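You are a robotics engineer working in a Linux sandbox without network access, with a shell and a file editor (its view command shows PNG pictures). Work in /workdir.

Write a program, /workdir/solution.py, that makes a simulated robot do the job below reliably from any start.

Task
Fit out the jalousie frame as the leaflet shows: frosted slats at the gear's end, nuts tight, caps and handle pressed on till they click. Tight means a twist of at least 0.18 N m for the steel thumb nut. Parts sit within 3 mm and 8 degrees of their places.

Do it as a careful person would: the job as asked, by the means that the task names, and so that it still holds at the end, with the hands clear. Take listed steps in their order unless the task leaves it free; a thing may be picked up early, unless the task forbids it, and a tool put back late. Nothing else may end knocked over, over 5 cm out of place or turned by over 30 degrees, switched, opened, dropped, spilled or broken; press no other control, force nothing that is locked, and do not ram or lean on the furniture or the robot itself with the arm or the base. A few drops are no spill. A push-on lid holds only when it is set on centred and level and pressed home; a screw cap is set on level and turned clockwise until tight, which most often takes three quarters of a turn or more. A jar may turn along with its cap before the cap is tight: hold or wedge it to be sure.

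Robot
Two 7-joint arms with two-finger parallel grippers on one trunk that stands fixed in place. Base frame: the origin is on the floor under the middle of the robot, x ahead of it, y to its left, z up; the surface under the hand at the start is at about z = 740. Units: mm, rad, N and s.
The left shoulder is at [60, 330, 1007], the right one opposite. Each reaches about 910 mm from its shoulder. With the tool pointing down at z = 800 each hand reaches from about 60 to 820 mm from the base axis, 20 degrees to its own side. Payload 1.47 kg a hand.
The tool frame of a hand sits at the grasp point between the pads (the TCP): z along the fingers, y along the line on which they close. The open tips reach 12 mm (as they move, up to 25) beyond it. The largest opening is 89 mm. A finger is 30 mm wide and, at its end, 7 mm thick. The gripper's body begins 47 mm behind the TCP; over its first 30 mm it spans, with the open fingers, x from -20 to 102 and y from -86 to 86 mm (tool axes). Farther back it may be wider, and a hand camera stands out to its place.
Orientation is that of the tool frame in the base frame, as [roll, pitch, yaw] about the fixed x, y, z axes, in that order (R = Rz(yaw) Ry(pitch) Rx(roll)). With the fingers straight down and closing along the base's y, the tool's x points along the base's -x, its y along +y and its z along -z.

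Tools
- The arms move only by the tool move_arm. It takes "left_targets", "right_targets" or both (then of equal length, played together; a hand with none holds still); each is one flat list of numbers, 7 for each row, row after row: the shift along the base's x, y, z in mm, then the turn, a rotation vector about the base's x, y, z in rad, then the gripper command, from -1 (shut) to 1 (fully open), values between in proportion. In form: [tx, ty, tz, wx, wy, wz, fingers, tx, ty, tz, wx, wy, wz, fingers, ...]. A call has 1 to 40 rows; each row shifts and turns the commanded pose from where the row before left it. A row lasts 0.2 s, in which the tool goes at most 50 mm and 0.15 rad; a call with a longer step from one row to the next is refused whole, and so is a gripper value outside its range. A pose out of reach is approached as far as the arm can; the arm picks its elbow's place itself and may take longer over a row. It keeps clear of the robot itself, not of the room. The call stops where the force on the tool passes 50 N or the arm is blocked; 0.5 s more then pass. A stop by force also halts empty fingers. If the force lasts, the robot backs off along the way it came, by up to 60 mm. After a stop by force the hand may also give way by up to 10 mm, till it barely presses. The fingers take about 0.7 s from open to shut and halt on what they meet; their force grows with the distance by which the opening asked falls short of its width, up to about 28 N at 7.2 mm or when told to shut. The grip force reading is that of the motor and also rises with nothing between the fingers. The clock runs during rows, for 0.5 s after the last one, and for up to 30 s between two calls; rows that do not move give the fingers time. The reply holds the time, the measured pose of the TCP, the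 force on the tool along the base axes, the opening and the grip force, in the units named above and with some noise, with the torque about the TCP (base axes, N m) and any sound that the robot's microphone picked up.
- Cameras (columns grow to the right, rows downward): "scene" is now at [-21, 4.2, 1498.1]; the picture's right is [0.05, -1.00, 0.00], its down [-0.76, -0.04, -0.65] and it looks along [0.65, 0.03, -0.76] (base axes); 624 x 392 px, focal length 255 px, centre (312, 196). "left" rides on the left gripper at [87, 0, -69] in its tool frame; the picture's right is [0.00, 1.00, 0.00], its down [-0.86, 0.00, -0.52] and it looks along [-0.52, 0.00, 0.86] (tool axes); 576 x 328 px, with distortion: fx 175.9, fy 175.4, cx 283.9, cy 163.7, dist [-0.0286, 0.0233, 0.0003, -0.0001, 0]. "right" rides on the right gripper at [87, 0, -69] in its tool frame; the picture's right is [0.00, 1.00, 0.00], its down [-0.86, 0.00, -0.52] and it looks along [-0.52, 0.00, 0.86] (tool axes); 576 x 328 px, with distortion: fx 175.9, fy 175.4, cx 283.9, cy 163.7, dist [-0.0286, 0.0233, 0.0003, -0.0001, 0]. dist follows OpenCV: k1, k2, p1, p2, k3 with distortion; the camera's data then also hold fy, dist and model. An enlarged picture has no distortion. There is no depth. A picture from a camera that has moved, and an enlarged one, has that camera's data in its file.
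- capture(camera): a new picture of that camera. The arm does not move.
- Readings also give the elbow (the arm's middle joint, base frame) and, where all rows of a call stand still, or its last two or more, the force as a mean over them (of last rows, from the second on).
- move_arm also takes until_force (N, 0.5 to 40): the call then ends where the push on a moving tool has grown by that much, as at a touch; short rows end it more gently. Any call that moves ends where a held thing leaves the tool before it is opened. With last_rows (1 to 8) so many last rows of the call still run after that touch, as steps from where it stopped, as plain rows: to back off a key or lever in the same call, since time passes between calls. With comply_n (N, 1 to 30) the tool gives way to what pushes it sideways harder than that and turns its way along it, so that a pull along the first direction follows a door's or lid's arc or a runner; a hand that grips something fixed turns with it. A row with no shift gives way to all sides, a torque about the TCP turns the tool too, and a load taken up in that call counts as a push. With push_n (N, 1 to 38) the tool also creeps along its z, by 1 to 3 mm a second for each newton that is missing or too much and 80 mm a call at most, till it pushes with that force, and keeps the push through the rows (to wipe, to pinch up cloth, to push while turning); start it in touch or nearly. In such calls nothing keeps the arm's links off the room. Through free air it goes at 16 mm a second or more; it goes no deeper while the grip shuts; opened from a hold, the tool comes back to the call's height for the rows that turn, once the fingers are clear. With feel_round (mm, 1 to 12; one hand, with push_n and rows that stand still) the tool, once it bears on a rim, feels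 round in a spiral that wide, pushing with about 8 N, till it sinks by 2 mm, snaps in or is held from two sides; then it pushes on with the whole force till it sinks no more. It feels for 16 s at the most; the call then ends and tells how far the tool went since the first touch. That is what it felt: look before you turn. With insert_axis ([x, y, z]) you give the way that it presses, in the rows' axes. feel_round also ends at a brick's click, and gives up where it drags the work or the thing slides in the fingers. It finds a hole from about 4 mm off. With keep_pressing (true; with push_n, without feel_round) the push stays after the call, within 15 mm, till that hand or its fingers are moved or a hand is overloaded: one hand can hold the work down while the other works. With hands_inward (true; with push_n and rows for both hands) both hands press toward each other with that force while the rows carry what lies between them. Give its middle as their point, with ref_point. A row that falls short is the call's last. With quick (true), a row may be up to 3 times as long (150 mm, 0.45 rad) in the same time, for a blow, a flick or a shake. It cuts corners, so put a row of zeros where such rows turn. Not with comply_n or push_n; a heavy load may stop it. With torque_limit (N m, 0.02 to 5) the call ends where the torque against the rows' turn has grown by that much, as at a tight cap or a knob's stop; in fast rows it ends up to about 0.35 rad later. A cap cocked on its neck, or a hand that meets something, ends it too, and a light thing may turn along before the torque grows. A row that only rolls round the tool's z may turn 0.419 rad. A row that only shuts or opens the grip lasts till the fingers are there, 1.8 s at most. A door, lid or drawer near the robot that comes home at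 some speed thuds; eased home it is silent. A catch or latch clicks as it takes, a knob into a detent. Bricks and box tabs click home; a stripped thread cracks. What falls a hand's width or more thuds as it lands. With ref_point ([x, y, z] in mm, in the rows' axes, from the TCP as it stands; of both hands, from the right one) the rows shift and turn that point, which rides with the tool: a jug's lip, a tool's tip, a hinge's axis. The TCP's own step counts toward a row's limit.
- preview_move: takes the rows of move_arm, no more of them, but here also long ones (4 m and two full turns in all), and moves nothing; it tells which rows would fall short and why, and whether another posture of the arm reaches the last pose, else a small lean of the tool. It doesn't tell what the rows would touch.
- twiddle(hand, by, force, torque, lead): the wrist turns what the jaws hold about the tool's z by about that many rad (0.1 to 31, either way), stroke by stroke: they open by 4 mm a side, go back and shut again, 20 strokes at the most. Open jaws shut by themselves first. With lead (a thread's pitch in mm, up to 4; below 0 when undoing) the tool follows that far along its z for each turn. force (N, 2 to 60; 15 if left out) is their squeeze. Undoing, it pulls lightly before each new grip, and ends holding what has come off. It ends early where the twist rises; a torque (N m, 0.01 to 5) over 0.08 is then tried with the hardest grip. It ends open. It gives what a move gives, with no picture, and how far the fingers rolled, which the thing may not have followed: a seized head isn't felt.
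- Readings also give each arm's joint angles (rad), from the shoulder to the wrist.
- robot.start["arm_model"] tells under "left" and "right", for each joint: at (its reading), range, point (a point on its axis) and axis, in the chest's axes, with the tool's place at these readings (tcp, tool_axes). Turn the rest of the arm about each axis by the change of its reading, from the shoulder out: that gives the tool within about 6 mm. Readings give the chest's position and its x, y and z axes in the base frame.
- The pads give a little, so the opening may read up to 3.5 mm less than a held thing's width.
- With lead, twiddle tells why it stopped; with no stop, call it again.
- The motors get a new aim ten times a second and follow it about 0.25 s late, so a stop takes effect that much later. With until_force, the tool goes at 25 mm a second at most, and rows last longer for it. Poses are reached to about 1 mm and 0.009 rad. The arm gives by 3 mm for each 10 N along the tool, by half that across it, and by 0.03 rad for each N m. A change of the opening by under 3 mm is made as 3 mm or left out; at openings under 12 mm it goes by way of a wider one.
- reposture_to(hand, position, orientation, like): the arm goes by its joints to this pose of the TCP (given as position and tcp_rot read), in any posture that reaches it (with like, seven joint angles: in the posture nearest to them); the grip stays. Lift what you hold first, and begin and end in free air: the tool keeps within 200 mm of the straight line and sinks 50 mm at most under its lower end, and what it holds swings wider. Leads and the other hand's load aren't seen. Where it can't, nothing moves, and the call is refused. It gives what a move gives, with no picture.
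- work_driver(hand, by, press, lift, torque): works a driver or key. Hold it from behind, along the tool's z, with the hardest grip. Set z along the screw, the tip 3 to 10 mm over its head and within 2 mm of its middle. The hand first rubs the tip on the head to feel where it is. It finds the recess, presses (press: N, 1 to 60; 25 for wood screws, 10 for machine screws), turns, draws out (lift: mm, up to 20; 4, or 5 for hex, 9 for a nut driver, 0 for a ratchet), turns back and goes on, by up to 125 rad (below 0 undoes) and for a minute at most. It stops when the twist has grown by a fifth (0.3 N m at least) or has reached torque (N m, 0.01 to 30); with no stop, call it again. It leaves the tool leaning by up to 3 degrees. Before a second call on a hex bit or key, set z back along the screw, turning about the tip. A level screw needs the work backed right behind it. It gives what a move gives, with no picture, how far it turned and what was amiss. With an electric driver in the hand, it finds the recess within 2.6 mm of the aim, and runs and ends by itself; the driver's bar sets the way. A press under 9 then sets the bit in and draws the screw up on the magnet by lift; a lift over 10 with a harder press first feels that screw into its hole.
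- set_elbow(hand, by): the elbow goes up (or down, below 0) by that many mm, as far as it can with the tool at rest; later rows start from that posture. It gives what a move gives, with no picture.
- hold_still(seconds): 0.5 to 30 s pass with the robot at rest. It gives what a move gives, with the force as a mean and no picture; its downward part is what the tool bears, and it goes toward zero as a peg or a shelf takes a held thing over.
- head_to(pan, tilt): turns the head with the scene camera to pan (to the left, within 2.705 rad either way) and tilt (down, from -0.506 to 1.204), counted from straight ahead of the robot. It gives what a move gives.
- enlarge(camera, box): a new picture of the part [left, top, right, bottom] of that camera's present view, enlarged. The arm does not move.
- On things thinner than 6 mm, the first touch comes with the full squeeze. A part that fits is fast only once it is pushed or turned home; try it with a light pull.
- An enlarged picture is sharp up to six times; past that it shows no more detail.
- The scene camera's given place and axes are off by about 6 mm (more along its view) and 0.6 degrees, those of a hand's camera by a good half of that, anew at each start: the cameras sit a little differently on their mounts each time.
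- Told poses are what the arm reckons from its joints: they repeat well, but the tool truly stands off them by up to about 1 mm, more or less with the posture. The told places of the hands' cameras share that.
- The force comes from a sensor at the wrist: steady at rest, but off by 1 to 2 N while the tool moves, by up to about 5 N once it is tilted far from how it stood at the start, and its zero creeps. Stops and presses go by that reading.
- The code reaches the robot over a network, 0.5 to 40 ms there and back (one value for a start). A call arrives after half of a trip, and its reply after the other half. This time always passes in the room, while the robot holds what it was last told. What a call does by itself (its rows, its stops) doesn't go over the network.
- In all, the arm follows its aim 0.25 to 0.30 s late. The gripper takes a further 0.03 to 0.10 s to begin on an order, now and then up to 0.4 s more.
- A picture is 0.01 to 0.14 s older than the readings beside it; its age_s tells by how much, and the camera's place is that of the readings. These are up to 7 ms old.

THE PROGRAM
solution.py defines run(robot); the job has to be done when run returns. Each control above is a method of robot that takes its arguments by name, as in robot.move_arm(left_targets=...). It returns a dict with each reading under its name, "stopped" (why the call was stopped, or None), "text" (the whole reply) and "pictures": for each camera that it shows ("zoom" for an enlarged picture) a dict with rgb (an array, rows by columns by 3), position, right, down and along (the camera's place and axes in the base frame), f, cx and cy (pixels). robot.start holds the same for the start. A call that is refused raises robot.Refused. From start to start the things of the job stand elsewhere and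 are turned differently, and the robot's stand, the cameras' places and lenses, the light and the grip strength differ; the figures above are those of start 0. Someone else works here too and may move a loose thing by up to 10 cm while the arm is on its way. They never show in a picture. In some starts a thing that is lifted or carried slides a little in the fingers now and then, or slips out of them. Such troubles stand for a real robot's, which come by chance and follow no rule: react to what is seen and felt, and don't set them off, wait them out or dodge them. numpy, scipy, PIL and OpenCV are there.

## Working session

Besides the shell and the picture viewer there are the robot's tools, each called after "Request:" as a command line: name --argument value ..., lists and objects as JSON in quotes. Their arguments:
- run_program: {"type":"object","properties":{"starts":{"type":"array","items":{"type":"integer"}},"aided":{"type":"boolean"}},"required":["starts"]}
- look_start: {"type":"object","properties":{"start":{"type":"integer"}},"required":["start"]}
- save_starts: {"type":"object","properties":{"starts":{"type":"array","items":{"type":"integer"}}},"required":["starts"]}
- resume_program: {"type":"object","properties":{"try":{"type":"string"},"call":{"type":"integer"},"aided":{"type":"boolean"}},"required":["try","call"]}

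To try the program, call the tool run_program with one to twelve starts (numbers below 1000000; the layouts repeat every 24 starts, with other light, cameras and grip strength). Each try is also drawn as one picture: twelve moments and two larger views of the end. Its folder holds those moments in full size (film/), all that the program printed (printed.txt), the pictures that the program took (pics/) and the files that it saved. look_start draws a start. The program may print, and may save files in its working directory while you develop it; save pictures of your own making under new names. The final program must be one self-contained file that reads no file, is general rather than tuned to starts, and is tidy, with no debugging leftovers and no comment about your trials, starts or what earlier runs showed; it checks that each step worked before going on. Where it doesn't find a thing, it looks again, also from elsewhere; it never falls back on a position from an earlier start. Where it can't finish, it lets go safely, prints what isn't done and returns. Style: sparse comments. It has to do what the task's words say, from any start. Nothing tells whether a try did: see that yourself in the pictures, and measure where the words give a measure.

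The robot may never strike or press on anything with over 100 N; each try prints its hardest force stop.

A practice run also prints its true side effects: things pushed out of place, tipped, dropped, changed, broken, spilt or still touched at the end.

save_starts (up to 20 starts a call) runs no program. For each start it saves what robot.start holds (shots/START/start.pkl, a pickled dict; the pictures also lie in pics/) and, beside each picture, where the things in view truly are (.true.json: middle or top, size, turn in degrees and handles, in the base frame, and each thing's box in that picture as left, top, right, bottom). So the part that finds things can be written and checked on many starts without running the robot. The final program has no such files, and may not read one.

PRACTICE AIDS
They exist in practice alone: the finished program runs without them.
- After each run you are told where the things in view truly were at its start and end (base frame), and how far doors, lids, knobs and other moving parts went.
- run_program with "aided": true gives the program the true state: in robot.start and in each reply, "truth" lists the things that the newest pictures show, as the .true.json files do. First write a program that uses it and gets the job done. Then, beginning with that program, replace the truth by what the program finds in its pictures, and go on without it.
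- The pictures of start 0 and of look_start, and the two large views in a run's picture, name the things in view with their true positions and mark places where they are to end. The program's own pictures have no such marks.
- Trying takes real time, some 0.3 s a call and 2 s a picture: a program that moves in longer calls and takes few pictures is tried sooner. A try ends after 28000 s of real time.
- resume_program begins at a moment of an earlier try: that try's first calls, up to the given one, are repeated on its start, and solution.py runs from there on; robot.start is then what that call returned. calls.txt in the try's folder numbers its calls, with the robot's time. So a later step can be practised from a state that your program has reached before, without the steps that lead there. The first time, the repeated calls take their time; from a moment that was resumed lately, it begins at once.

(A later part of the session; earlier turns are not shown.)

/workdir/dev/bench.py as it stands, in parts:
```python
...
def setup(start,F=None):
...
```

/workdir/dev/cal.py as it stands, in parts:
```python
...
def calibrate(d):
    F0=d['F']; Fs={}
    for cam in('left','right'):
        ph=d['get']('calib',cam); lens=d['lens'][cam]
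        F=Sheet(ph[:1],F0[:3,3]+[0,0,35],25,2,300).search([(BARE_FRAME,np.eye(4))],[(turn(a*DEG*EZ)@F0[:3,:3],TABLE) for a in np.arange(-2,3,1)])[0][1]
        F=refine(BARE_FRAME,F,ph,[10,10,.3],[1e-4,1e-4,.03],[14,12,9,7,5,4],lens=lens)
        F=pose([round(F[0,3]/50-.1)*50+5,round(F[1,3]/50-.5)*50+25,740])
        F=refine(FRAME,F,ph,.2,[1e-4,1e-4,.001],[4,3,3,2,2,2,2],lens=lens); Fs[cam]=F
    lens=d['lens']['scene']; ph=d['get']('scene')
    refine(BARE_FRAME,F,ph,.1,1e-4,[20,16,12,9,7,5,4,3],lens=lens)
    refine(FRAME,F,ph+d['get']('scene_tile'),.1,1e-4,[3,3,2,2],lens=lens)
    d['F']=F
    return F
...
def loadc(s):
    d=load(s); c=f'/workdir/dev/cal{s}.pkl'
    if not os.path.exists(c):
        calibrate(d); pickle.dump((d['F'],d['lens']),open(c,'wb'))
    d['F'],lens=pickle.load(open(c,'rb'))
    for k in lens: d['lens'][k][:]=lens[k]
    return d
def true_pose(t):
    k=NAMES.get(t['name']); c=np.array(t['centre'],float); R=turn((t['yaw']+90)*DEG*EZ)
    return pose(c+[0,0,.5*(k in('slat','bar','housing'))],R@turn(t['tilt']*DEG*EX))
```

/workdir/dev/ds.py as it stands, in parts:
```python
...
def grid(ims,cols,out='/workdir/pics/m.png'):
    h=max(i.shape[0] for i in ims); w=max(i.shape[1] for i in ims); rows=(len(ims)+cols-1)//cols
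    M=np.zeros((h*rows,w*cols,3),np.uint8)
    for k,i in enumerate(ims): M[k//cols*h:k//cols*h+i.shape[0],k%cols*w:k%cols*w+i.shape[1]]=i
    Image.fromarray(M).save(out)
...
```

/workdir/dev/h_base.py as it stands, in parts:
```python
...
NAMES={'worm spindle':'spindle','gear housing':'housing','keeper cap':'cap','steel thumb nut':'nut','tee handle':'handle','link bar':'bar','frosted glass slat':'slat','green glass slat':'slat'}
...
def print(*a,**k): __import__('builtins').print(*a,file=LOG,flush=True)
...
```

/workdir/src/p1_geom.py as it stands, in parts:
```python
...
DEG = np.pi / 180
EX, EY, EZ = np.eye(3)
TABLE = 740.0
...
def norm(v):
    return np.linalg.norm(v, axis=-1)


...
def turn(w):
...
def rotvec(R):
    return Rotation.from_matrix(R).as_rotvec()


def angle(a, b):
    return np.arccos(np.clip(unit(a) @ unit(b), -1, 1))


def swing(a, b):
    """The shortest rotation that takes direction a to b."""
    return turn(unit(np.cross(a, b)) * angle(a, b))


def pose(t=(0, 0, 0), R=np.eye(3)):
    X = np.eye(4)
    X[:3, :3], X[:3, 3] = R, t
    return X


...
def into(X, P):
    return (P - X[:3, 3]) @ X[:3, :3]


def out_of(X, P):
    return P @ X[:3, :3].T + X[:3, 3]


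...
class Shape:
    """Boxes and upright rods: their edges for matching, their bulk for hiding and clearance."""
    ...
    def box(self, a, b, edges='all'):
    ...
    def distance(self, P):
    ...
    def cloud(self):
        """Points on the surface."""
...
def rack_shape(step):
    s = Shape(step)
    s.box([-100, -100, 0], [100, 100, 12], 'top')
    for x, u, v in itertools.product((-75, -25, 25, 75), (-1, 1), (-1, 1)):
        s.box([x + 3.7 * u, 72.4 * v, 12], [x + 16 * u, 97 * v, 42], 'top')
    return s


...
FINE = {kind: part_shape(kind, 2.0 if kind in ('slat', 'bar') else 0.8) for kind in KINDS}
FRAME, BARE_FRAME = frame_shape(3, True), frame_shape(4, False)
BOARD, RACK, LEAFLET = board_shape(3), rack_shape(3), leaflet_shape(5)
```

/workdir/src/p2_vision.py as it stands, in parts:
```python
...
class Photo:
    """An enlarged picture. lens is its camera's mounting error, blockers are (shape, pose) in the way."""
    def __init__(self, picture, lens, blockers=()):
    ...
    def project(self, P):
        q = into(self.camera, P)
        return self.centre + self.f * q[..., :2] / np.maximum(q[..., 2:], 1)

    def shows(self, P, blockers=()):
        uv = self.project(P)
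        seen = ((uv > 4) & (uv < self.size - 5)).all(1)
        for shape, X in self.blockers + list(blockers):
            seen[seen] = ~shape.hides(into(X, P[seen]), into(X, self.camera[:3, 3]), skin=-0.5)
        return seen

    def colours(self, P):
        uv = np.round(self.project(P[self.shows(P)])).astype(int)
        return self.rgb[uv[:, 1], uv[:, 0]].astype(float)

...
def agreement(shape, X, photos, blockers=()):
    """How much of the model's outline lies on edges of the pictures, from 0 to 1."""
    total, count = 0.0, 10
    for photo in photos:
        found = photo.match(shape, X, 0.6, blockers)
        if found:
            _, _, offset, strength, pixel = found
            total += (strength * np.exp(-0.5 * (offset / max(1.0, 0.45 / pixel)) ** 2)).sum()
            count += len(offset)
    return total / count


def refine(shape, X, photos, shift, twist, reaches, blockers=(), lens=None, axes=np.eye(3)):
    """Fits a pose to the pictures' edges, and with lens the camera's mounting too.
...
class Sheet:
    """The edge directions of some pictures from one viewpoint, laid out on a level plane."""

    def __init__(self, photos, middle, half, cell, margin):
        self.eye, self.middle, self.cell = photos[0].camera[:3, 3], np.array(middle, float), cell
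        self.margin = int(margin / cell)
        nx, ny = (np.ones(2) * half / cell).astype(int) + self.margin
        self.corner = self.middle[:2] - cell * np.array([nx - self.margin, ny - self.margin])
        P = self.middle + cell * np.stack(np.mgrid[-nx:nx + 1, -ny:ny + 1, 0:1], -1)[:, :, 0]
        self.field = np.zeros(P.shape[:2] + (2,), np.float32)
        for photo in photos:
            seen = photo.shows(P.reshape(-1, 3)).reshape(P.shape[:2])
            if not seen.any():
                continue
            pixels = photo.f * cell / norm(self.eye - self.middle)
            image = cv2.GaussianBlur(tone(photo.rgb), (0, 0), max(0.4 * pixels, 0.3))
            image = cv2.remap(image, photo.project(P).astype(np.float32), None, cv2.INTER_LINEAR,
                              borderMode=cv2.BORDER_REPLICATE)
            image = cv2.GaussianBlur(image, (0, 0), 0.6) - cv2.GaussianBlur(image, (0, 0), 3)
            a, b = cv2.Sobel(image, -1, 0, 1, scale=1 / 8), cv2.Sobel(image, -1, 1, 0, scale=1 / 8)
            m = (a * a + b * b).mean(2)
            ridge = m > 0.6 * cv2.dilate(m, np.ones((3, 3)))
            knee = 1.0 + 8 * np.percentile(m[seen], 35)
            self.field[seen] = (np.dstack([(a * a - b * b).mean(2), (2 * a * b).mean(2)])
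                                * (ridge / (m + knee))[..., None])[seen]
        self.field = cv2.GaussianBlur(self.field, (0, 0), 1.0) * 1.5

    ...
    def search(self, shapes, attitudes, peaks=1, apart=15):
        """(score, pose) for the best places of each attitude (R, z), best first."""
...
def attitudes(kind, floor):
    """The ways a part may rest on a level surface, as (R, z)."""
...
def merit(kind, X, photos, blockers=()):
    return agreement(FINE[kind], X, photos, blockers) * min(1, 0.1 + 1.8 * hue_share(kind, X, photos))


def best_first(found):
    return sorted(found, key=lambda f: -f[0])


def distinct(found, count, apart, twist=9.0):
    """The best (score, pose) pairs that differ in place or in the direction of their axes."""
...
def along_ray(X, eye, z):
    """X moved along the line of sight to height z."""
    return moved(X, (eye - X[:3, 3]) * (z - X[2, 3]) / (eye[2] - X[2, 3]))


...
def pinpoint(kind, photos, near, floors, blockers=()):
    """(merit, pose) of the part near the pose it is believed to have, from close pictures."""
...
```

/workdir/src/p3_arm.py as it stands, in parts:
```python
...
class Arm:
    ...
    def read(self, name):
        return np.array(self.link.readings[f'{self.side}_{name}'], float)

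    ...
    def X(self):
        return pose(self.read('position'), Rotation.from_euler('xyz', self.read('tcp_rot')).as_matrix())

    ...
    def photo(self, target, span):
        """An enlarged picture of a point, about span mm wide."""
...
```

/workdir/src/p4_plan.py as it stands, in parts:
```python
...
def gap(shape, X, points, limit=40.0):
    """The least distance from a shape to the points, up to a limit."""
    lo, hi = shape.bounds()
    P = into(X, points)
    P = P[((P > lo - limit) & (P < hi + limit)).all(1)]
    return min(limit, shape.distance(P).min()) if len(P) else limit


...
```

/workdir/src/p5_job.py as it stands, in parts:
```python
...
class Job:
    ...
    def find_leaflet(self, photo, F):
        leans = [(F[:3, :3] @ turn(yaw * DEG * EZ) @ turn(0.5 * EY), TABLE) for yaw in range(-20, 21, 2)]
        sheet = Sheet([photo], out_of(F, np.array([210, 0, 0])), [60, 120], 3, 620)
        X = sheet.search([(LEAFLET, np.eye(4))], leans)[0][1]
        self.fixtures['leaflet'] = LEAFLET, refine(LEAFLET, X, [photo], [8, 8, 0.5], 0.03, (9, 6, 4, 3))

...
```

```bash
cd /workdir; python3 - <<'E'
p='/workdir/src/p2_vision.py'; s=open(p).read()
s=s.replace("""            seen = photo.shows(P.reshape(-1, 3)).reshape(P.shape[:2])
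            if not seen.any():""","""            seen = photo.shows(P[::2, ::2].reshape(-1, 3), blockers).reshape(nx + 1, ny + 1)
            seen = cv2.erode(cv2.resize(seen.astype(np.uint8), P.shape[1::-1]), np.ones((5, 5))) > 0
            if not seen.any():""")
s=s.replace("def __init__(self, photos, middle, half, cell, margin):","def __init__(self, photos, middle, half, cell, margin, blockers=()):")
open(p,'w').write(s)
E
cat > dev/t_spot.py <<'E'
from cal import *
def rack_with(full):
    s=rack_shape(3)
    for x in full: s.box([x-2.5,-119.8,12],[x+2.5,119.8,87],'upper')
    return s
SLOTS=(-75,-25,25,75)
def fixture(shape,photo,middle,half,turns,margin,blockers=()):
    sh=Sheet([photo],middle,half,2.5,margin,blockers)
    fits=[refine(shape,X,[photo],[8,8,.1],[1e-3,1e-3,.05],(7,5,4,3,2),blockers) for _,X in distinct(sh.search([(shape,np.eye(4))],[(turn(a*DEG*EZ),TABLE) for a in turns],2,20),4,15)]
    return best_first([(agreement(shape,X,[photo],blockers),X) for X in fits])
for s in map(int,sys.argv[1:]):
    d=loadc(s); F=d['F']; T=d['truth']; t=time.time()
    ph=d['get']('scene_rack')[0]
    f=fixture(rack_with(SLOTS),ph,F[:3,3]+[0,360,60],[230,190],range(-60,61,2),260,[(FRAME,F)])
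    tr=[x for x in T if x['name']=='slat holder'][0]; X=f[0][1]
    print(s,'rack',[round(a,2) for a,_ in f],X[:2,3]-tr['centre'][:2],round(rotvec(X[:3,:3])[2]/DEG-90-tr['yaw'],1),round(time.time()-t,1))
    slats=[X@pose([x,0,49.5]) for x in SLOTS]
    for i,Y in enumerate(slats):
        bl=[(RACK,X),(FRAME,F)]+[(FINE['slat'],Z) for Z in slats if Z is not Y]
        sc,Z=pinpoint('slat',[ph],Y,(TABLE+12,),bl)
        P=out_of(Z,np.array([[-2.6,y,z] for y in range(-100,101,10) for z in (20,25,30)]))
        c=np.median(ph.colours(P),0); e=min((Z[:3,3]-x['centre'] for x in T if 'glass' in x['name']),key=norm)
        print('    ',round(sc,2),c,e)
E
cd dev; export OMP_NUM_THREADS=1; time python3 t_spot.py 0 1 2 3 4 5 6 7 8 9 10 11
```

```text
0 rack [np.float64(0.76), np.float64(0.48), np.float64(0.37), np.float64(0.35)] [-1.69 -0.88] 0.6 0.9
     0.74 [44. 81. 57.] [-1.25 -1.21  0.32]
     0.78 [152. 160. 157.] [-1.11 -0.91  0.47]
     0.72 [52. 89. 60.] [-1.48 -1.33  0.4 ]
     0.8 [161. 168. 164.] [-1.35 -0.47  0.47]
1 rack [np.float64(0.79), np.float64(0.58), np.float64(0.36), np.float64(0.16)] [-16.48   0.33] -0.4 0.9
     0.82 [46. 83. 57.] [-15.75   1.28   0.49]
     0.85 [166. 164. 155.] [-16.15   0.96   0.59]
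     0.8 [57. 91. 60.] [-16.49   0.61   0.33]
     0.87 [174. 171. 162.] [-16.95   0.37   0.39]
2 rack [np.float64(0.76), np.float64(0.57), np.float64(0.54), np.float64(0.53)] [-1.64 -0.62] 0.3 0.9
     0.74 [46. 74. 47.] [-0.56 -0.53  0.41]
     0.78 [160. 148. 131.] [-0.92 -0.03  0.4 ]
     0.75 [56. 82. 49.] [-0.65 -0.17  0.46]
     0.79 [168. 155. 138.] [-1.07 -0.45  0.46]
3 rack [np.float64(0.79), np.float64(0.56), np.float64(0.32), np.float64(0.31)] [-1.6  -0.79] 0.1 1.0
     0.76 [51. 83. 53.] [-1.   -1.3   0.35]
     0.77 [174. 162. 145.] [-0.63 -0.18  0.4 ]
     0.78 [56. 89. 55.] [-0.56 -0.06  0.38]
     0.83 [181. 169. 152.] [-0.39 -0.69  0.39]
4 rack [np.float64(0.83), np.float64(0.59), np.float64(0.44), np.float64(0.23)] [-0.95 -0.71] -0.3 1.0
     0.81 [47. 87. 57.] [ 0.2   0.3  -0.12]
     0.88 [172. 170. 158.] [ 0.02 -0.9   0.55]
     0.77 [58. 95. 60.] [-0.63  0.04 -0.02]
     0.86 [179. 176. 163.] [-0.56 -0.05  0.55]
5 rack [np.float64(0.75), np.float64(0.55), np.float64(0.54), np.float64(0.18)] [14.48  1.06] -0.3 1.0
     0.81 [45. 78. 49.] [14.58  1.11  0.05]
     0.87 [167. 154. 134.] [15.41  0.5   0.79]
     0.8 [55. 85. 51.] [16.3   1.47  0.16]
     0.86 [174. 159. 140.] [16.41  1.08  0.96]
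6 rack [np.float64(0.84), np.float64(0.52), np.float64(0.4), np.float64(0.33)] [-0.6  -0.63] 0.3 0.9
     0.81 [38. 74. 47.] [-0.04 -0.34  0.19]
     0.87 [153. 146. 132.] [-0.41 -0.83  0.58]
     0.79 [52. 81. 50.] [-0.73  0.07  0.01]
     0.85 [158. 150. 136.] [-0.9  -0.54  0.53]
7 rack [np.float64(0.76), np.float64(0.32), np.float64(0.28), np.float64(0.18)] [-1.78 -0.26] 0.5 0.9
     0.77 [71. 97. 67.] [-1.52 -0.77  0.39]
     0.79 [197. 186. 176.] [-0.24  1.11 -0.53]
     0.73 [ 73. 101.  66.] [-1.39 -0.61  0.44]
     0.78 [201. 190. 180.] [ 0.09  0.31 -0.53]
8 rack [np.float64(0.44), np.float64(0.35), np.float64(0.32), np.float64(0.29)] [2.22 1.29] 0.4 0.9
     0.8 [49. 97. 63.] [-0.79  0.23  0.1 ]
     0.85 [191. 186. 169.] [-0.53 -0.93  0.41]
     0.67 [ 65. 104.  65.] [-0.75 -0.57  0.08]
     0.84 [197. 191. 173.] [-0.7  -0.55  0.44]
9 rack [np.float64(0.76), np.float64(0.57), np.float64(0.52), np.float64(0.24)] [-0.79 -0.69] -0.3 0.9
     0.74 [64. 83. 53.] [-1.86 -3.24  1.12]
     0.79 [176. 158. 141.] [ 0.32  0.16 -0.47]
     0.74 [68. 88. 54.] [-1.39 -1.04  0.4 ]
     0.8 [183. 165. 148.] [ 0.4  -0.12 -0.38]
10 rack [np.float64(0.86), np.float64(0.65), np.float64(0.64), np.float64(0.18)] [-0.75  0.65] 0.0 0.9
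     0.84 [38. 70. 47.] [-0.52  1.34  0.26]
     0.88 [137. 139. 129.] [-0.82  0.51  1.05]
     0.83 [53. 79. 50.] [-0.76  1.42  0.15]
     0.87 [144. 146. 136.] [-1.11  0.4   0.85]
11 rack [np.float64(0.84), np.float64(0.59), np.float64(0.52), np.float64(0.36)] [-1.69 -0.91] 0.1 1.0
     0.81 [46. 80. 48.] [-0.94 -0.09  0.38]
     0.87 [172. 157. 134.] [-1.18  0.02  0.58]
     0.78 [62. 87. 50.] [-0.63 -0.39  0.25]
     0.85 [178. 161. 138.] [-1.72 -0.53  0.71]
real	1m8.114s
user	1m6.053s
sys	0m1.902s
```

```bash
cd /workdir/dev; rm cal*.pkl; python3 - <<'E'
s=open('cal.py').read()
s=s.replace("""    refine(BARE_FRAME,F,ph,.1,1e-4,[20,16,12,9,7,5,4,3],lens=lens)
    refine(FRAME,F,ph+d['get']('scene_tile'),.1,1e-4,[3,3,2,2],lens=lens)
""","""    seen=Sheet(ph,[670,40,775],210,3,300).search([(BARE_FRAME,np.eye(4))],[(turn(a*DEG*EZ),TABLE) for a in np.arange(-6,7,1.5)])[0][1]
    seen=refine(BARE_FRAME,seen,ph,[8,8,.1],[.01,.01,.05],(9,6,4,3))
    lens[3:]=rotvec(swing(into(ph[0].told,seen[:3,3]),into(ph[0].told,F[:3,3])))
    refine(BARE_FRAME,F,ph,.1,1e-4,(12,9,7,5,4,3,3),lens=lens)
""")
open('cal.py','w').write(s)
E
cat > t_spot.py <<'E'
from cal import *
def fixture(shape,photos,middle,half,turns,margin,blockers=()):
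    sh=Sheet(photos,middle,half,2.5,margin,blockers)
    fits=[refine(shape,X,photos,[8,8,.1],[1e-3,1e-3,.05],(7,5,4,3,2),blockers) for _,X in distinct(sh.search([(shape,np.eye(4))],[(turn(a*DEG*EZ),TABLE) for a in turns],2,20),4,15)]
    return best_first([(agreement(shape,X,photos,blockers),X) for X in fits])
COUNTS={'bar':2,'cap':4,'spindle':1,'housing':1,'nut':2,'handle':1}
def spot(photos,middles,kinds,B,blockers):
    found=[]
    floor=lambda P,k:TABLE+(9+7*(k=='bar'))*(BOARD.distance(into(B,P[None])*[1,1,0])[0]<1)
    for m in middles:
        sh=Sheet(photos,m,150,1.2,70,blockers); big=Sheet(photos,m,150,1.6,130,blockers)
        for k in kinds:
            S=big if k=='bar' else sh
            for sc,X in distinct(S.search([(FINE[k],np.eye(4))],attitudes(k,TABLE),3),COUNTS[k]+3,12,1.0):
                found.append((sc,k,along_ray(X,S.eye,X[2,3]+floor(X[:3,3],k)-TABLE)))
    out=[]
    for k in kinds:
        for sc,X in distinct([(f[0],f[2]) for f in found if f[1]==k],3*COUNTS[k]+6,12,1.0):
            ph=[min(photos,key=lambda p:np.abs(p.project(X[:3,3])/p.size-.5).max())]
            X=refine(FINE[k],X,ph,[4,4,.3],.15,(4,3,2,1.5,1),blockers)
            out.append((merit(k,X,ph,blockers),k,X,sc))
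    return best_first(out)
if __name__=='__main__':
 for s in map(int,sys.argv[1:]):
    d=loadc(s); F=d['F']; T=d['truth']; t=time.time(); ph=d['get']('scene_tile')
    tl=[x for x in T if 'leaflet' in x['name']][0]; R=turn((tl['yaw']+90)*DEG*EZ)
    bl=[(FRAME,F),(LEAFLET,pose(np.r_[tl['centre'][:2]-R[:2,0]*75,TABLE],R@turn(.5*EY)))]
    f=fixture(BOARD,ph,F[:3,3]+[0,-400,9],[230,190],range(-44,45,2),200,bl); B=f[0][1]
    tr=[x for x in T if x['name']=='fittings board'][0]
    print(s,'board',np.array([a for a,_ in f]),B[:2,3]-tr['centre'][:2],round(rotvec(B[:3,:3])[2]/DEG-90-tr['yaw'],1),round(time.time()-t,1))
    out=spot(ph,[F[:3,3]+[x,y,10] for x in(-200,100) for y in(-560,-280,0)],list(COUNTS),B,bl)
    kept=[]
    for sc,k,X,raw in out:
        if all(gap(FINE[k2],Y,out_of(X,FINE[k].cloud()*.6))>0 for _,k2,Y,_ in kept): kept.append((sc,k,X,raw))
    for k in COUNTS:
        Tk=[x for x in T if NAMES.get(x['name'])==k]; o=[]
        for sc,_,X,raw in [f for f in kept if f[1]==k][:COUNTS[k]+2]:
            e=[norm(np.array(x['centre'])-X[:3,3]) for x in Tk]
            o.append('%.2f/%.2f%s'%(sc,raw,'*%.0f(t%.0f/%d)'%(min(e),angle(X[:3,2],EZ)/DEG,Tk[np.argmin(e)]['tilt']) if e and min(e)<20 else '(%.0f,%.0f)'%tuple(X[:2,3])))
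        print('  ',k,len(Tk),*o)
    print('   time',round(time.time()-t,1),flush=True)
E
export OMP_NUM_THREADS=1; time python3 t_spot.py 0 1 2 3 4 5 6 7 8 9 10 11
```

```text
0 board [0.82 0.44 0.21 0.15] [0.17 0.72] 0.3 0.6
   bar 2 0.59/0.49*17(t16/0) 0.57/0.36(851,-10) 0.49/0.41(495,-275) 0.42/0.36(619,-379)
   cap 4 0.67/0.51*1(t1/0) 0.64/0.48*1(t1/0) 0.64/0.49*1(t1/0) 0.64/0.47*1(t1/0) 0.03/0.41(729,-182) 0.02/0.44(536,-193)
   spindle 1 0.60/0.29*1(t1/0)
   housing 1 0.58/0.28*7(t8/8) 0.02/0.24(642,-206)
   nut 2 0.41/0.40*14(t54/0) 0.33/0.36(537,-250) 0.32/0.45(741,-335) 0.12/0.32(758,-634)
   handle 1 0.29/0.37(533,-156) 0.03/0.37(597,-240)
   time 18.7
1 board [0.85 0.53 0.28 0.15] [-0.3  -0.56] 0.1 0.6
   bar 2 0.66/0.61(747,-251) 0.36/0.36(916,-82) 0.34/0.42(745,-460)
   cap 4 0.69/0.49*2(t0/0) 0.68/0.47*2(t0/0) 0.66/0.49*1(t0/0) 0.63/0.49*3(t95/0)
   spindle 1 0.62/0.23*2(t0/0) 0.52/0.25(591,-505) 0.03/0.29(701,-522)
   housing 1 0.61/0.29*3(t0/0) 0.03/0.21(609,-413) 0.02/0.24(608,-294)
   nut 2 0.44/0.34(818,-418) 0.26/0.39(834,-269)
   handle 1 0.74/0.50*5(t95/112) 0.30/0.41(608,-223) 0.13/0.37(648,-222)
   time 19.9
2 board [0.75 0.31 0.17 0.13] [ 0.7  -0.36] 0.0 0.6
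   bar 2 0.56/0.54(649,-201) 0.44/0.39(547,-291) 0.42/0.40(858,-45) 0.35/0.47(683,-409)
   cap 4 0.68/0.46*2(t0/0) 0.67/0.54*1(t1/0) 0.67/0.49*2(t1/0) 0.63/0.45*1(t0/0)
   spindle 1 0.31/0.26*2(t6/0) 0.01/0.22(585,-265)
   housing 1 0.55/0.30*2(t0/0)
   nut 2 0.51/0.33*3(t76/76) 0.41/0.35(709,-275) 0.38/0.32(771,-358) 0.33/0.40(668,-274)
   handle 1 0.55/0.37*3(t112/112) 0.30/0.37(556,-173) 0.29/0.33(787,-375)
   time 19.0
3 board [0.87 0.47 0.32 0.17] [ 0.23 -0.15] 0.2 0.6
   bar 2 0.77/0.53*1(t0/0) 0.53/0.40(858,-54) 0.53/0.49(685,-289) 0.35/0.33(691,-502)
   cap 4 0.69/0.48*0(t0/0) 0.69/0.51*1(t0/0) 0.68/0.49*1(t0/0) 0.67/0.41*1(t0/0) 0.17/0.40(722,-212)
   spindle 1 0.02/0.23(500,-396)
   housing 1 0.67/0.34*1(t1/0) 0.13/0.23(724,-325) 0.03/0.18(584,-402)
   nut 2 0.44/0.36(861,-246) 0.30/0.35*2(t80/76) 0.28/0.29(577,-269) 0.25/0.37(819,-453)
   handle 1 0.62/0.31*1(t93/93) 0.30/0.38(667,-309)
   time 17.9
4 board [0.83 0.5  0.26 0.16] [-0.55  0.33] -0.0 0.5
   bar 2 0.70/0.55*1(t0/0) 0.63/0.40*1(t0/0) 0.54/0.37(879,-63) 0.33/0.45(553,-400)
   cap 4 0.66/0.52*0(t1/0) 0.66/0.51*0(t1/0) 0.66/0.52*0(t0/0) 0.65/0.40*0(t0/0)
   spindle 1
   housing 1 0.18/0.17(691,-510) 0.17/0.23(685,-346)
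   nut 2 0.49/0.31*9(t52/76) 0.44/0.35*14(t50/0) 0.39/0.39(784,-472) 0.33/0.38(865,-291)
   handle 1 0.06/0.27(655,-470)
   time 18.5
5 board [0.82 0.53 0.53 0.15] [0.31 0.59] -0.2 0.5
   bar 2 0.59/0.53(652,-217) 0.50/0.35(673,-423) 0.45/0.35(865,-14) 0.39/0.33(555,-312)
   cap 4 0.70/0.46*0(t0/0) 0.68/0.45*1(t1/0) 0.65/0.44*0(t1/0) 0.64/0.45*1(t0/0) 0.07/0.49(801,-232) 0.06/0.44(742,-288)
   spindle 1 0.43/0.26*6(t100/90) 0.02/0.22(570,-331)
   housing 1 0.58/0.32*1(t0/0)
   nut 2 0.56/0.29*1(t76/76) 0.40/0.29(630,-385) 0.28/0.40(783,-217) 0.22/0.35(805,-388)
   handle 1 0.45/0.28*1(t90/92) 0.20/0.42(765,-212) 0.13/0.29(600,-203)
   time 17.8
6 board [0.45 0.29 0.2  0.16] [ 0.57 -5.9 ] 0.2 0.5
   bar 2 0.65/0.47(647,-251) 0.58/0.37(865,-63) 0.48/0.36(553,-339) 0.34/0.32(698,-459)
   cap 4 0.69/0.48*2(t1/0) 0.65/0.46*1(t1/0) 0.63/0.40*1(t180/0) 0.62/0.44*1(t0/0)
   spindle 1 0.39/0.22*1(t90/90)
   housing 1 0.63/0.33*2(t0/0) 0.12/0.23(686,-343)
   nut 2 0.40/0.32(722,-312) 0.39/0.31(625,-418) 0.36/0.35(787,-423) 0.32/0.37*5(t58/76)
   handle 1 0.27/0.38(556,-223) 0.26/0.41(785,-261) 0.08/0.39(652,-319)
   time 17.0
7 board [0.83 0.41 0.22 0.16] [-0.23  0.82] 0.1 0.5
   bar 2 0.66/0.43*1(t1/0) 0.61/0.40*1(t1/0) 0.45/0.37(542,-294) 0.44/0.47(710,-406)
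   cap 4 0.70/0.50*1(t0/0) 0.68/0.50*1(t0/0) 0.66/0.48*1(t0/0) 0.65/0.40*1(t0/0)
   spindle 1 0.04/0.32(691,-510)
   housing 1
   nut 2 0.46/0.38*15(t51/0) 0.33/0.35(749,-76) 0.27/0.51(787,-373)
   handle 1 0.51/0.33*4(t97/112) 0.35/0.33(601,-173) 0.27/0.34(557,-173)
   time 17.2
8 board [0.82 0.43 0.37 0.19] [-0.65  0.9 ] 0.1 0.6
   bar 2 0.67/0.56*1(t17/0) 0.65/0.52*1(t1/0) 0.54/0.46(671,-406) 0.51/0.42(857,13)
   cap 4 0.74/0.44*0(t1/0) 0.71/0.50*1(t0/0) 0.67/0.44*0(t0/0) 0.66/0.49*1(t1/0) 0.05/0.44(766,-201)
   spindle 1 0.65/0.27*0(t0/0) 0.03/0.28(657,-421)
   housing 1 0.61/0.33*1(t0/0)
   nut 2 0.26/0.38(785,-373) 0.16/0.33(677,-365) 0.12/0.32(776,-76)
   handle 1 0.61/0.38*0(t111/112)
   time 19.3
9 board [0.86 0.25 0.15 0.14] [0.16 0.38] 0.0 0.6
   bar 2 0.67/0.52*1(t0/0) 0.54/0.46(681,-390) 0.51/0.30(553,-379) 0.50/0.36(852,-103)
   cap 4 0.68/0.53*1(t1/0) 0.66/0.41*1(t0/0) 0.66/0.40*1(t0/0) 0.65/0.50*1(t1/0)
   spindle 1 0.59/0.35*0(t0/0) 0.53/0.33(900,-337)
   housing 1 0.66/0.42*1(t1/0) 0.10/0.19(736,-451)
   nut 2 0.67/0.44*1(t76/76) 0.44/0.37*15(t52/0) 0.34/0.36(787,-471) 0.24/0.32(602,-343)
   handle 1 0.46/0.29(593,-311) 0.39/0.34(654,-311) 0.34/0.29*3(t92/112)
   time 20.0
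10 board [0.66 0.28 0.17 0.11] [ 0.89 -0.79] 0.3 0.6
   bar 2 0.68/0.40(670,-271) 0.65/0.45*2(t0/0) 0.56/0.38(847,-36) 0.52/0.37(575,-365)
   cap 4 0.68/0.53*2(t1/0) 0.66/0.50*3(t1/0) 0.64/0.45*3(t0/0) 0.63/0.43*3(t1/0)
   spindle 1 0.50/0.29(447,-438)
   housing 1 0.57/0.28*1(t0/0) 0.15/0.20(793,-467)
   nut 2 0.62/0.30*3(t1/0) 0.34/0.28(603,-247) 0.34/0.38(811,-444) 0.32/0.39(845,-209)
   handle 1 0.72/0.47*3(t2/0) 0.13/0.30(603,-507)
   time 19.2
11 board [0.75 0.18 0.16 0.14] [0.   0.01] 0.1 0.6
   bar 2 0.64/0.46(642,-188) 0.63/0.34(859,-26) 0.45/0.34(555,-285)
   cap 4 0.64/0.42*1(t0/0) 0.63/0.50*0(t0/0) 0.63/0.48*1(t0/0) 0.62/0.42*1(t1/0)
   spindle 1 0.47/0.22(904,-441)
   housing 1 0.60/0.34*1(t0/0)
   nut 2 0.55/0.26*1(t0/0) 0.40/0.30(790,-343) 0.38/0.33*16(t56/0) 0.23/0.33(787,-251)
   handle 1 0.53/0.28*1(t116/115) 0.24/0.41(779,-187)
   time 18.5
real	3m57.441s
user	3m55.349s
sys	0m2.145s
```

```bash
cd /workdir/dev; cat > t_table.py <<'E'
from bench import *
ims=[]
for s in (0,1,3,4,9,13,15,17,19):
    job=setup(s); F=job.right.frame; p=job.link.robot.start['pictures']['scene']; ph=Photo(p,np.zeros(6))
    G=np.stack(np.mgrid[500:-500:-2.5,900:-900:-2.5],-1); P=np.dstack([G,0*G[...,:1]])+F[:3,3]
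    im=cv2.remap(ph.rgb,ph.project(P).astype(np.float32),None,cv2.INTER_LINEAR)
    px=lambda x,y:(int((900-y)/2.5),int((500-x)/2.5))
    cv2.rectangle(im,px(-400,680),px(420,-680),(0,255,0),1); cv2.putText(im,str(s),(5,20),0,.7,(255,255,0))
    ims.append(im)
grid(ims,3)
E
OMP_NUM_THREADS=1 python3 t_table.py
```

```text
(no output)
```

View /workdir/pics/m.png

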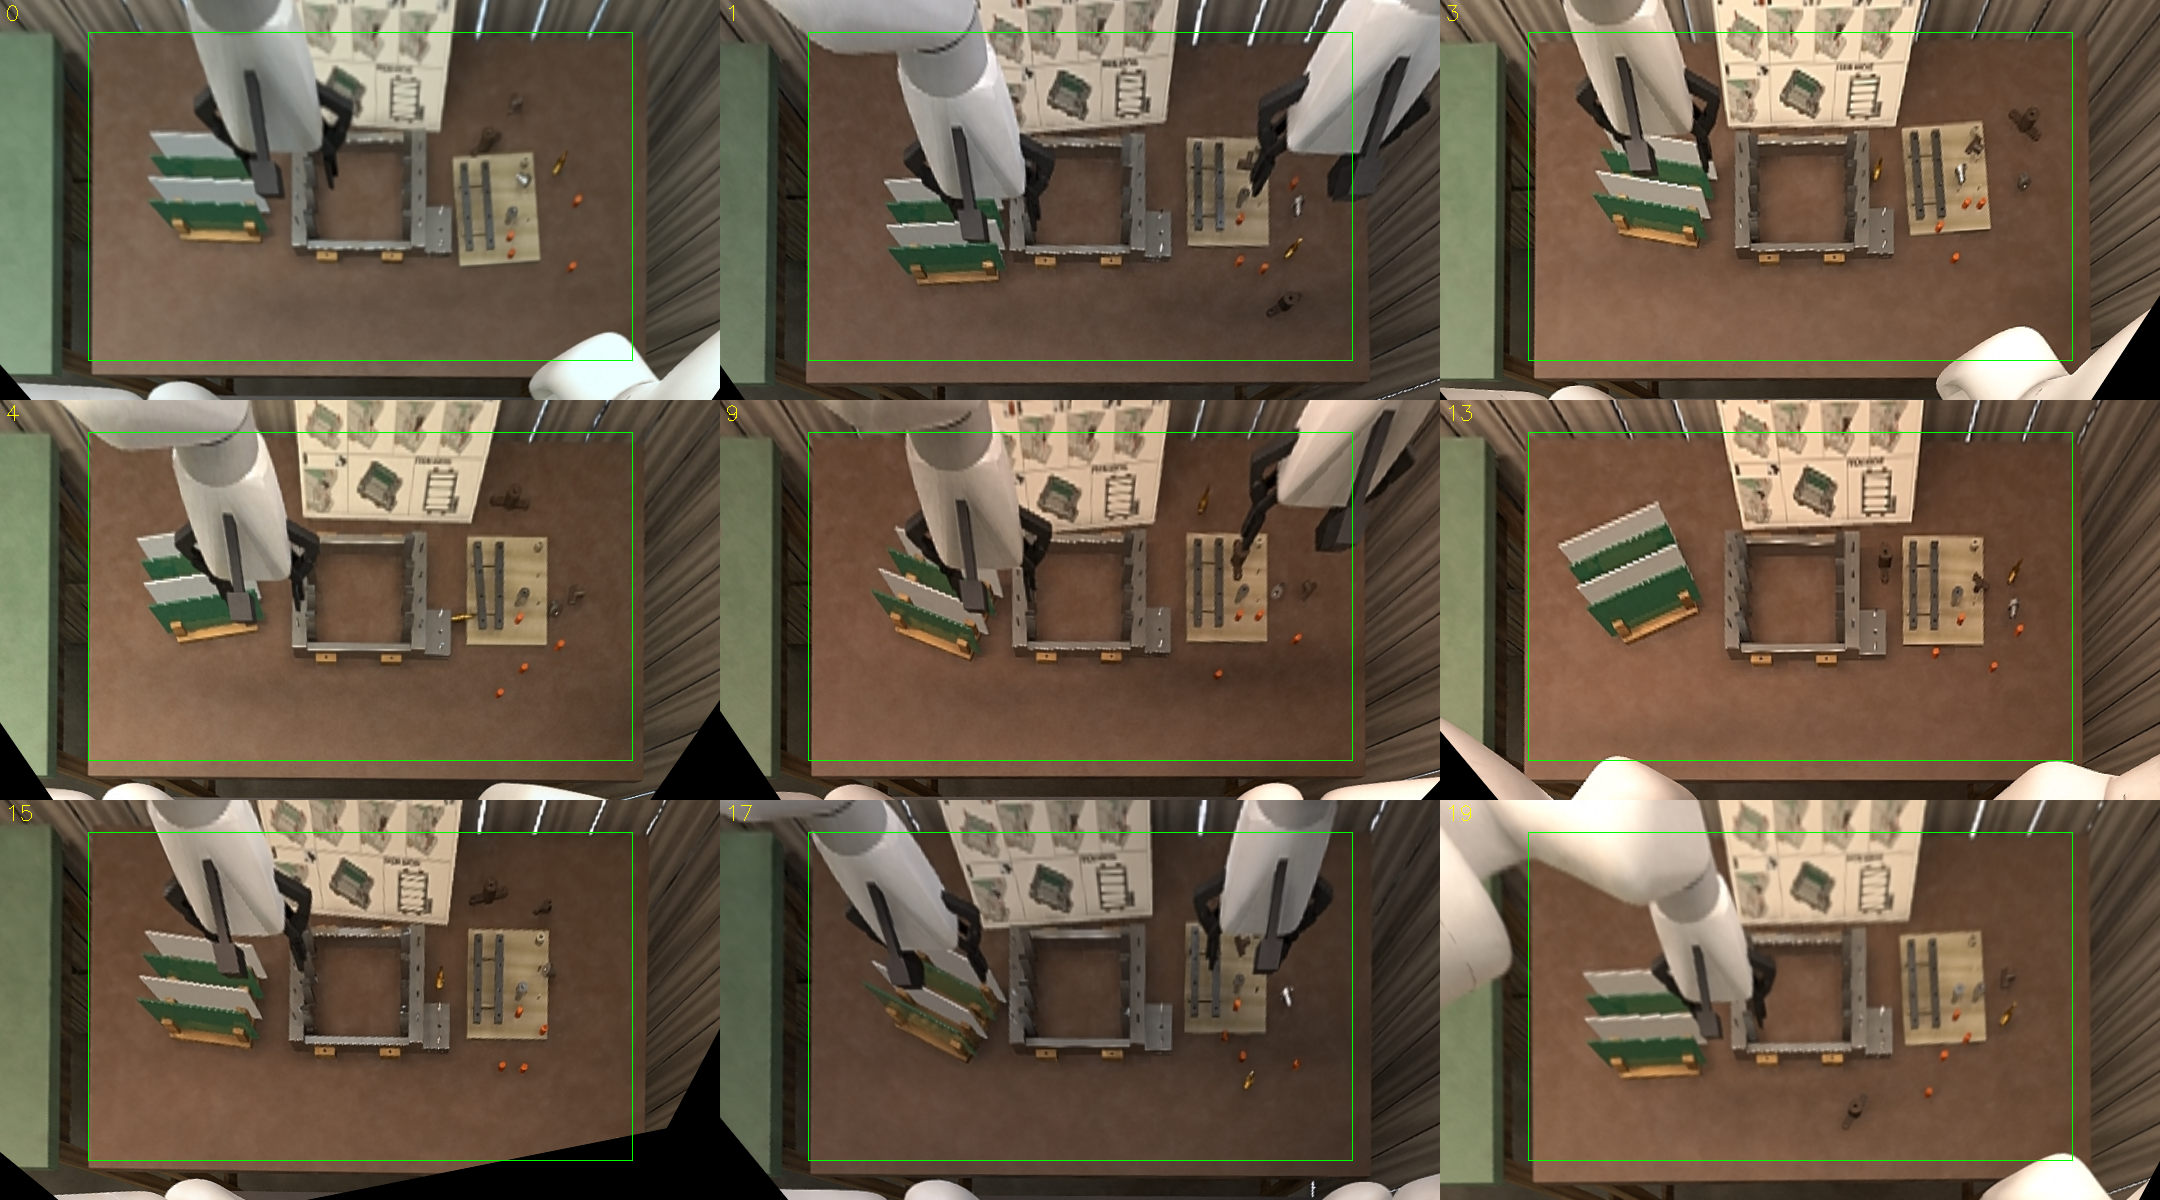

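```bash
cd /workdir/dev; cat > t_seed.py <<'E'
from cal import *
from t_spot import fixture
def trim():
    s=Shape(3)
    s.boxes,s.rods=BOARD.boxes[1:],BOARD.rods
    for side in(-1,1):
        s.box([side*133,-102,0],[side*138,102,9],'none'); s.box([-137,side*98,0],[137,side*103,9],'none')
    return s
TRIM=trim()
ims=[]
for s in map(int,sys.argv[1:]):
    d=loadc(s); F=d['F']; T=d['truth']; t=time.time(); ph=d['get']('scene_tile')
    tl=[x for x in T if 'leaflet' in x['name']][0]; R=turn((tl['yaw']+90)*DEG*EZ)
    job=type('J',(),{})(); job.fixtures={}; Job.find_leaflet(job,d['get']('scene')[0],F)
    bl=[(FRAME,F),job.fixtures['leaflet']]
    B=fixture(BOARD,ph,F[:3,3]+[0,-400,9],[230,190],range(-44,45,2),200,bl)[0][1]
    bl+=[(TRIM,B)]+[(FINE['bar'],true_pose(x)) for x in T if 'bar' in x['name']]
    sh=Sheet(ph,F[:3,3]+[-20,-300,8],[400,395],1.5,0,bl)
    e=norm(sh.field); c=cv2.GaussianBlur(e,(0,0),5)
    im=np.dstack([np.clip(e*400,0,255)]*3).astype(np.uint8); im[...,2]=np.maximum(im[...,2],np.clip(c*1500,0,255))
    out=[]
    for i in range(22):
        i,j=np.unravel_index(c.argmax(),c.shape); P=sh.corner+1.5*np.array([i,j]); v=c[i,j]
        e=min(((norm(P-x['centre'][:2]),NAMES[x['name']]) for x in T if x['name'] in NAMES))
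        out.append('%.2f%s'%(v,':%s%.0f'%(e[1][:2],e[0]) if e[0]<50 else '!!'))
        cv2.circle(c,(int(j),int(i)),18,0,-1)
        if v>.04: cv2.circle(im,(int(j),int(i)),12,(255,0,0),1)
    print(s,*out,round(time.time()-t,1))
    ims.append(np.ascontiguousarray(im[::-1,::-1]))
grid(ims,4)
E
OMP_NUM_THREADS=1 python3 t_seed.py 0 1 2 3 4 5 6 7 8 9 10 11
```

```text
0 0.52!! 0.51!! 0.50!! 0.47!! 0.47!! 0.44:sp11 0.44:ca7 0.43:sp41 0.42:nu34 0.42:nu15 0.41:ha10 0.41:ca7 0.40:nu20 0.40:ca14 0.39:ho33 0.39:ca2 0.36!! 0.35:ho24 0.34:ho18 0.33:ha18 0.33:nu40 0.31!! 1.2
1 0.58!! 0.51:ha25 0.50!! 0.49:ha7 0.49!! 0.48!! 0.48!! 0.47!! 0.45:nu10 0.43:nu34 0.42!! 0.42:ca6 0.41:nu21 0.40:ca4 0.39:sp39 0.39:ca8 0.38!! 0.37:sp12 0.36:ca9 0.36!! 0.35:ha28 0.35:ho23 1.2
2 0.48!! 0.46:ha4 0.45!! 0.44!! 0.44!! 0.44!! 0.43:nu10 0.43!! 0.42!! 0.42:ho36 0.40:ho12 0.40:ca6 0.40:ca10 0.39:ca6 0.39:ho42 0.37:ca20 0.36:sp3 0.32:nu21 0.31:nu37 0.31:ca8 0.30:ho37 0.30:nu9 1.1
3 0.55!! 0.50:nu9 0.49:ho33 0.49!! 0.48!! 0.48!! 0.48!! 0.47!! 0.46!! 0.46!! 0.44!! 0.42:sp10 0.41:ca5 0.41:ca8 0.40:ca8 0.39:sp35 0.39:ha11 0.38:nu40 0.38:ho27 0.37!! 0.36:ha20 0.36:ho30 1.1
4 0.76!! 0.63!! 0.62!! 0.47:ho25 0.44!! 0.44:ho32 0.44!! 0.43!! 0.43:ca3 0.42:ha9 0.42:nu38 0.41!! 0.40:ho32 0.39!! 0.39:ca23 0.39:ca6 0.39!! 0.38:ha26 0.37:ca7 0.37!! 0.35:sp7 0.35!! 1.1
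5 0.58!! 0.53!! 0.53!! 0.51!! 0.49!! 0.43!! 0.41!! 0.39:sp9 0.39!! 0.38:ca4 0.37:ca14 0.36:ca7 0.36:ca16 0.35:ho7 0.34:nu9 0.34:nu12 0.33:sp22 0.32:ha2 0.31:nu28 0.29!! 0.28!! 0.27:ca33 1.1
6 0.54:nu1 0.53:ha11 0.52!! 0.52!! 0.50!! 0.49!! 0.48!! 0.47!! 0.45:ha18 0.45!! 0.44!! 0.43:sp16 0.40:nu18 0.40:ca7 0.37:ho24 0.36:ca5 0.36:ho48 0.36:ca10 0.35:ba47 0.35:nu26 0.35:ho29 0.35:ca22 1.2
7 0.72!! 0.64:nu3 0.54:ha11 0.53!! 0.49!! 0.48:nu40 0.43!! 0.43:ha17 0.41:ca4 0.40:sp12 0.39:nu29 0.39!! 0.39:ca9 0.39:ca6 0.38:nu19 0.38!! 0.37:ho26 0.36:ho25 0.36!! 0.35:ca4 0.35:sp25 0.34!! 1.2
8 0.67!! 0.65!! 0.60!! 0.58!! 0.55!! 0.49!! 0.46!! 0.44:nu14 0.44:ho45 0.42:sp4 0.42:ha9 0.42:ho13 0.41:ho29 0.39!! 0.37:ca7 0.36:ca2 0.36:ca7 0.34:ho17 0.33:ca7 0.33!! 0.32:nu24 0.32:sp31 1.3
9 0.52:ho38 0.48!! 0.46:ho19 0.46!! 0.43:ho14 0.43:sp12 0.43:sp40 0.43!! 0.42:nu41 0.42:ho42 0.41:ca1 0.41!! 0.41:ha10 0.41!! 0.41:ca3 0.39!! 0.38:ca3 0.37!! 0.37:ca6 0.35:nu19 0.35:ha17 0.34:nu21 1.3
10 0.67!! 0.56!! 0.52:ha41 0.51!! 0.49!! 0.49:nu6 0.46!! 0.44:nu37 0.42!! 0.42:sp7 0.41:ca7 0.39:ca10 0.38!! 0.37!! 0.35:ho47 0.34:nu32 0.34:ca7 0.34:ho10 0.32:ho20 0.32:ha8 0.31!! 0.31:sp34 1.3
11 0.45!! 0.44!! 0.42!! 0.42!! 0.40!! 0.40!! 0.38:nu34 0.38:ca7 0.38:sp47 0.38!! 0.37:sp13 0.37:ca11 0.37:ca6 0.34!! 0.33:ho20 0.33:ca3 0.32:ha29 0.30!! 0.29:ho20 0.28:nu13 0.25:ha6 0.25!! 1.2
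```

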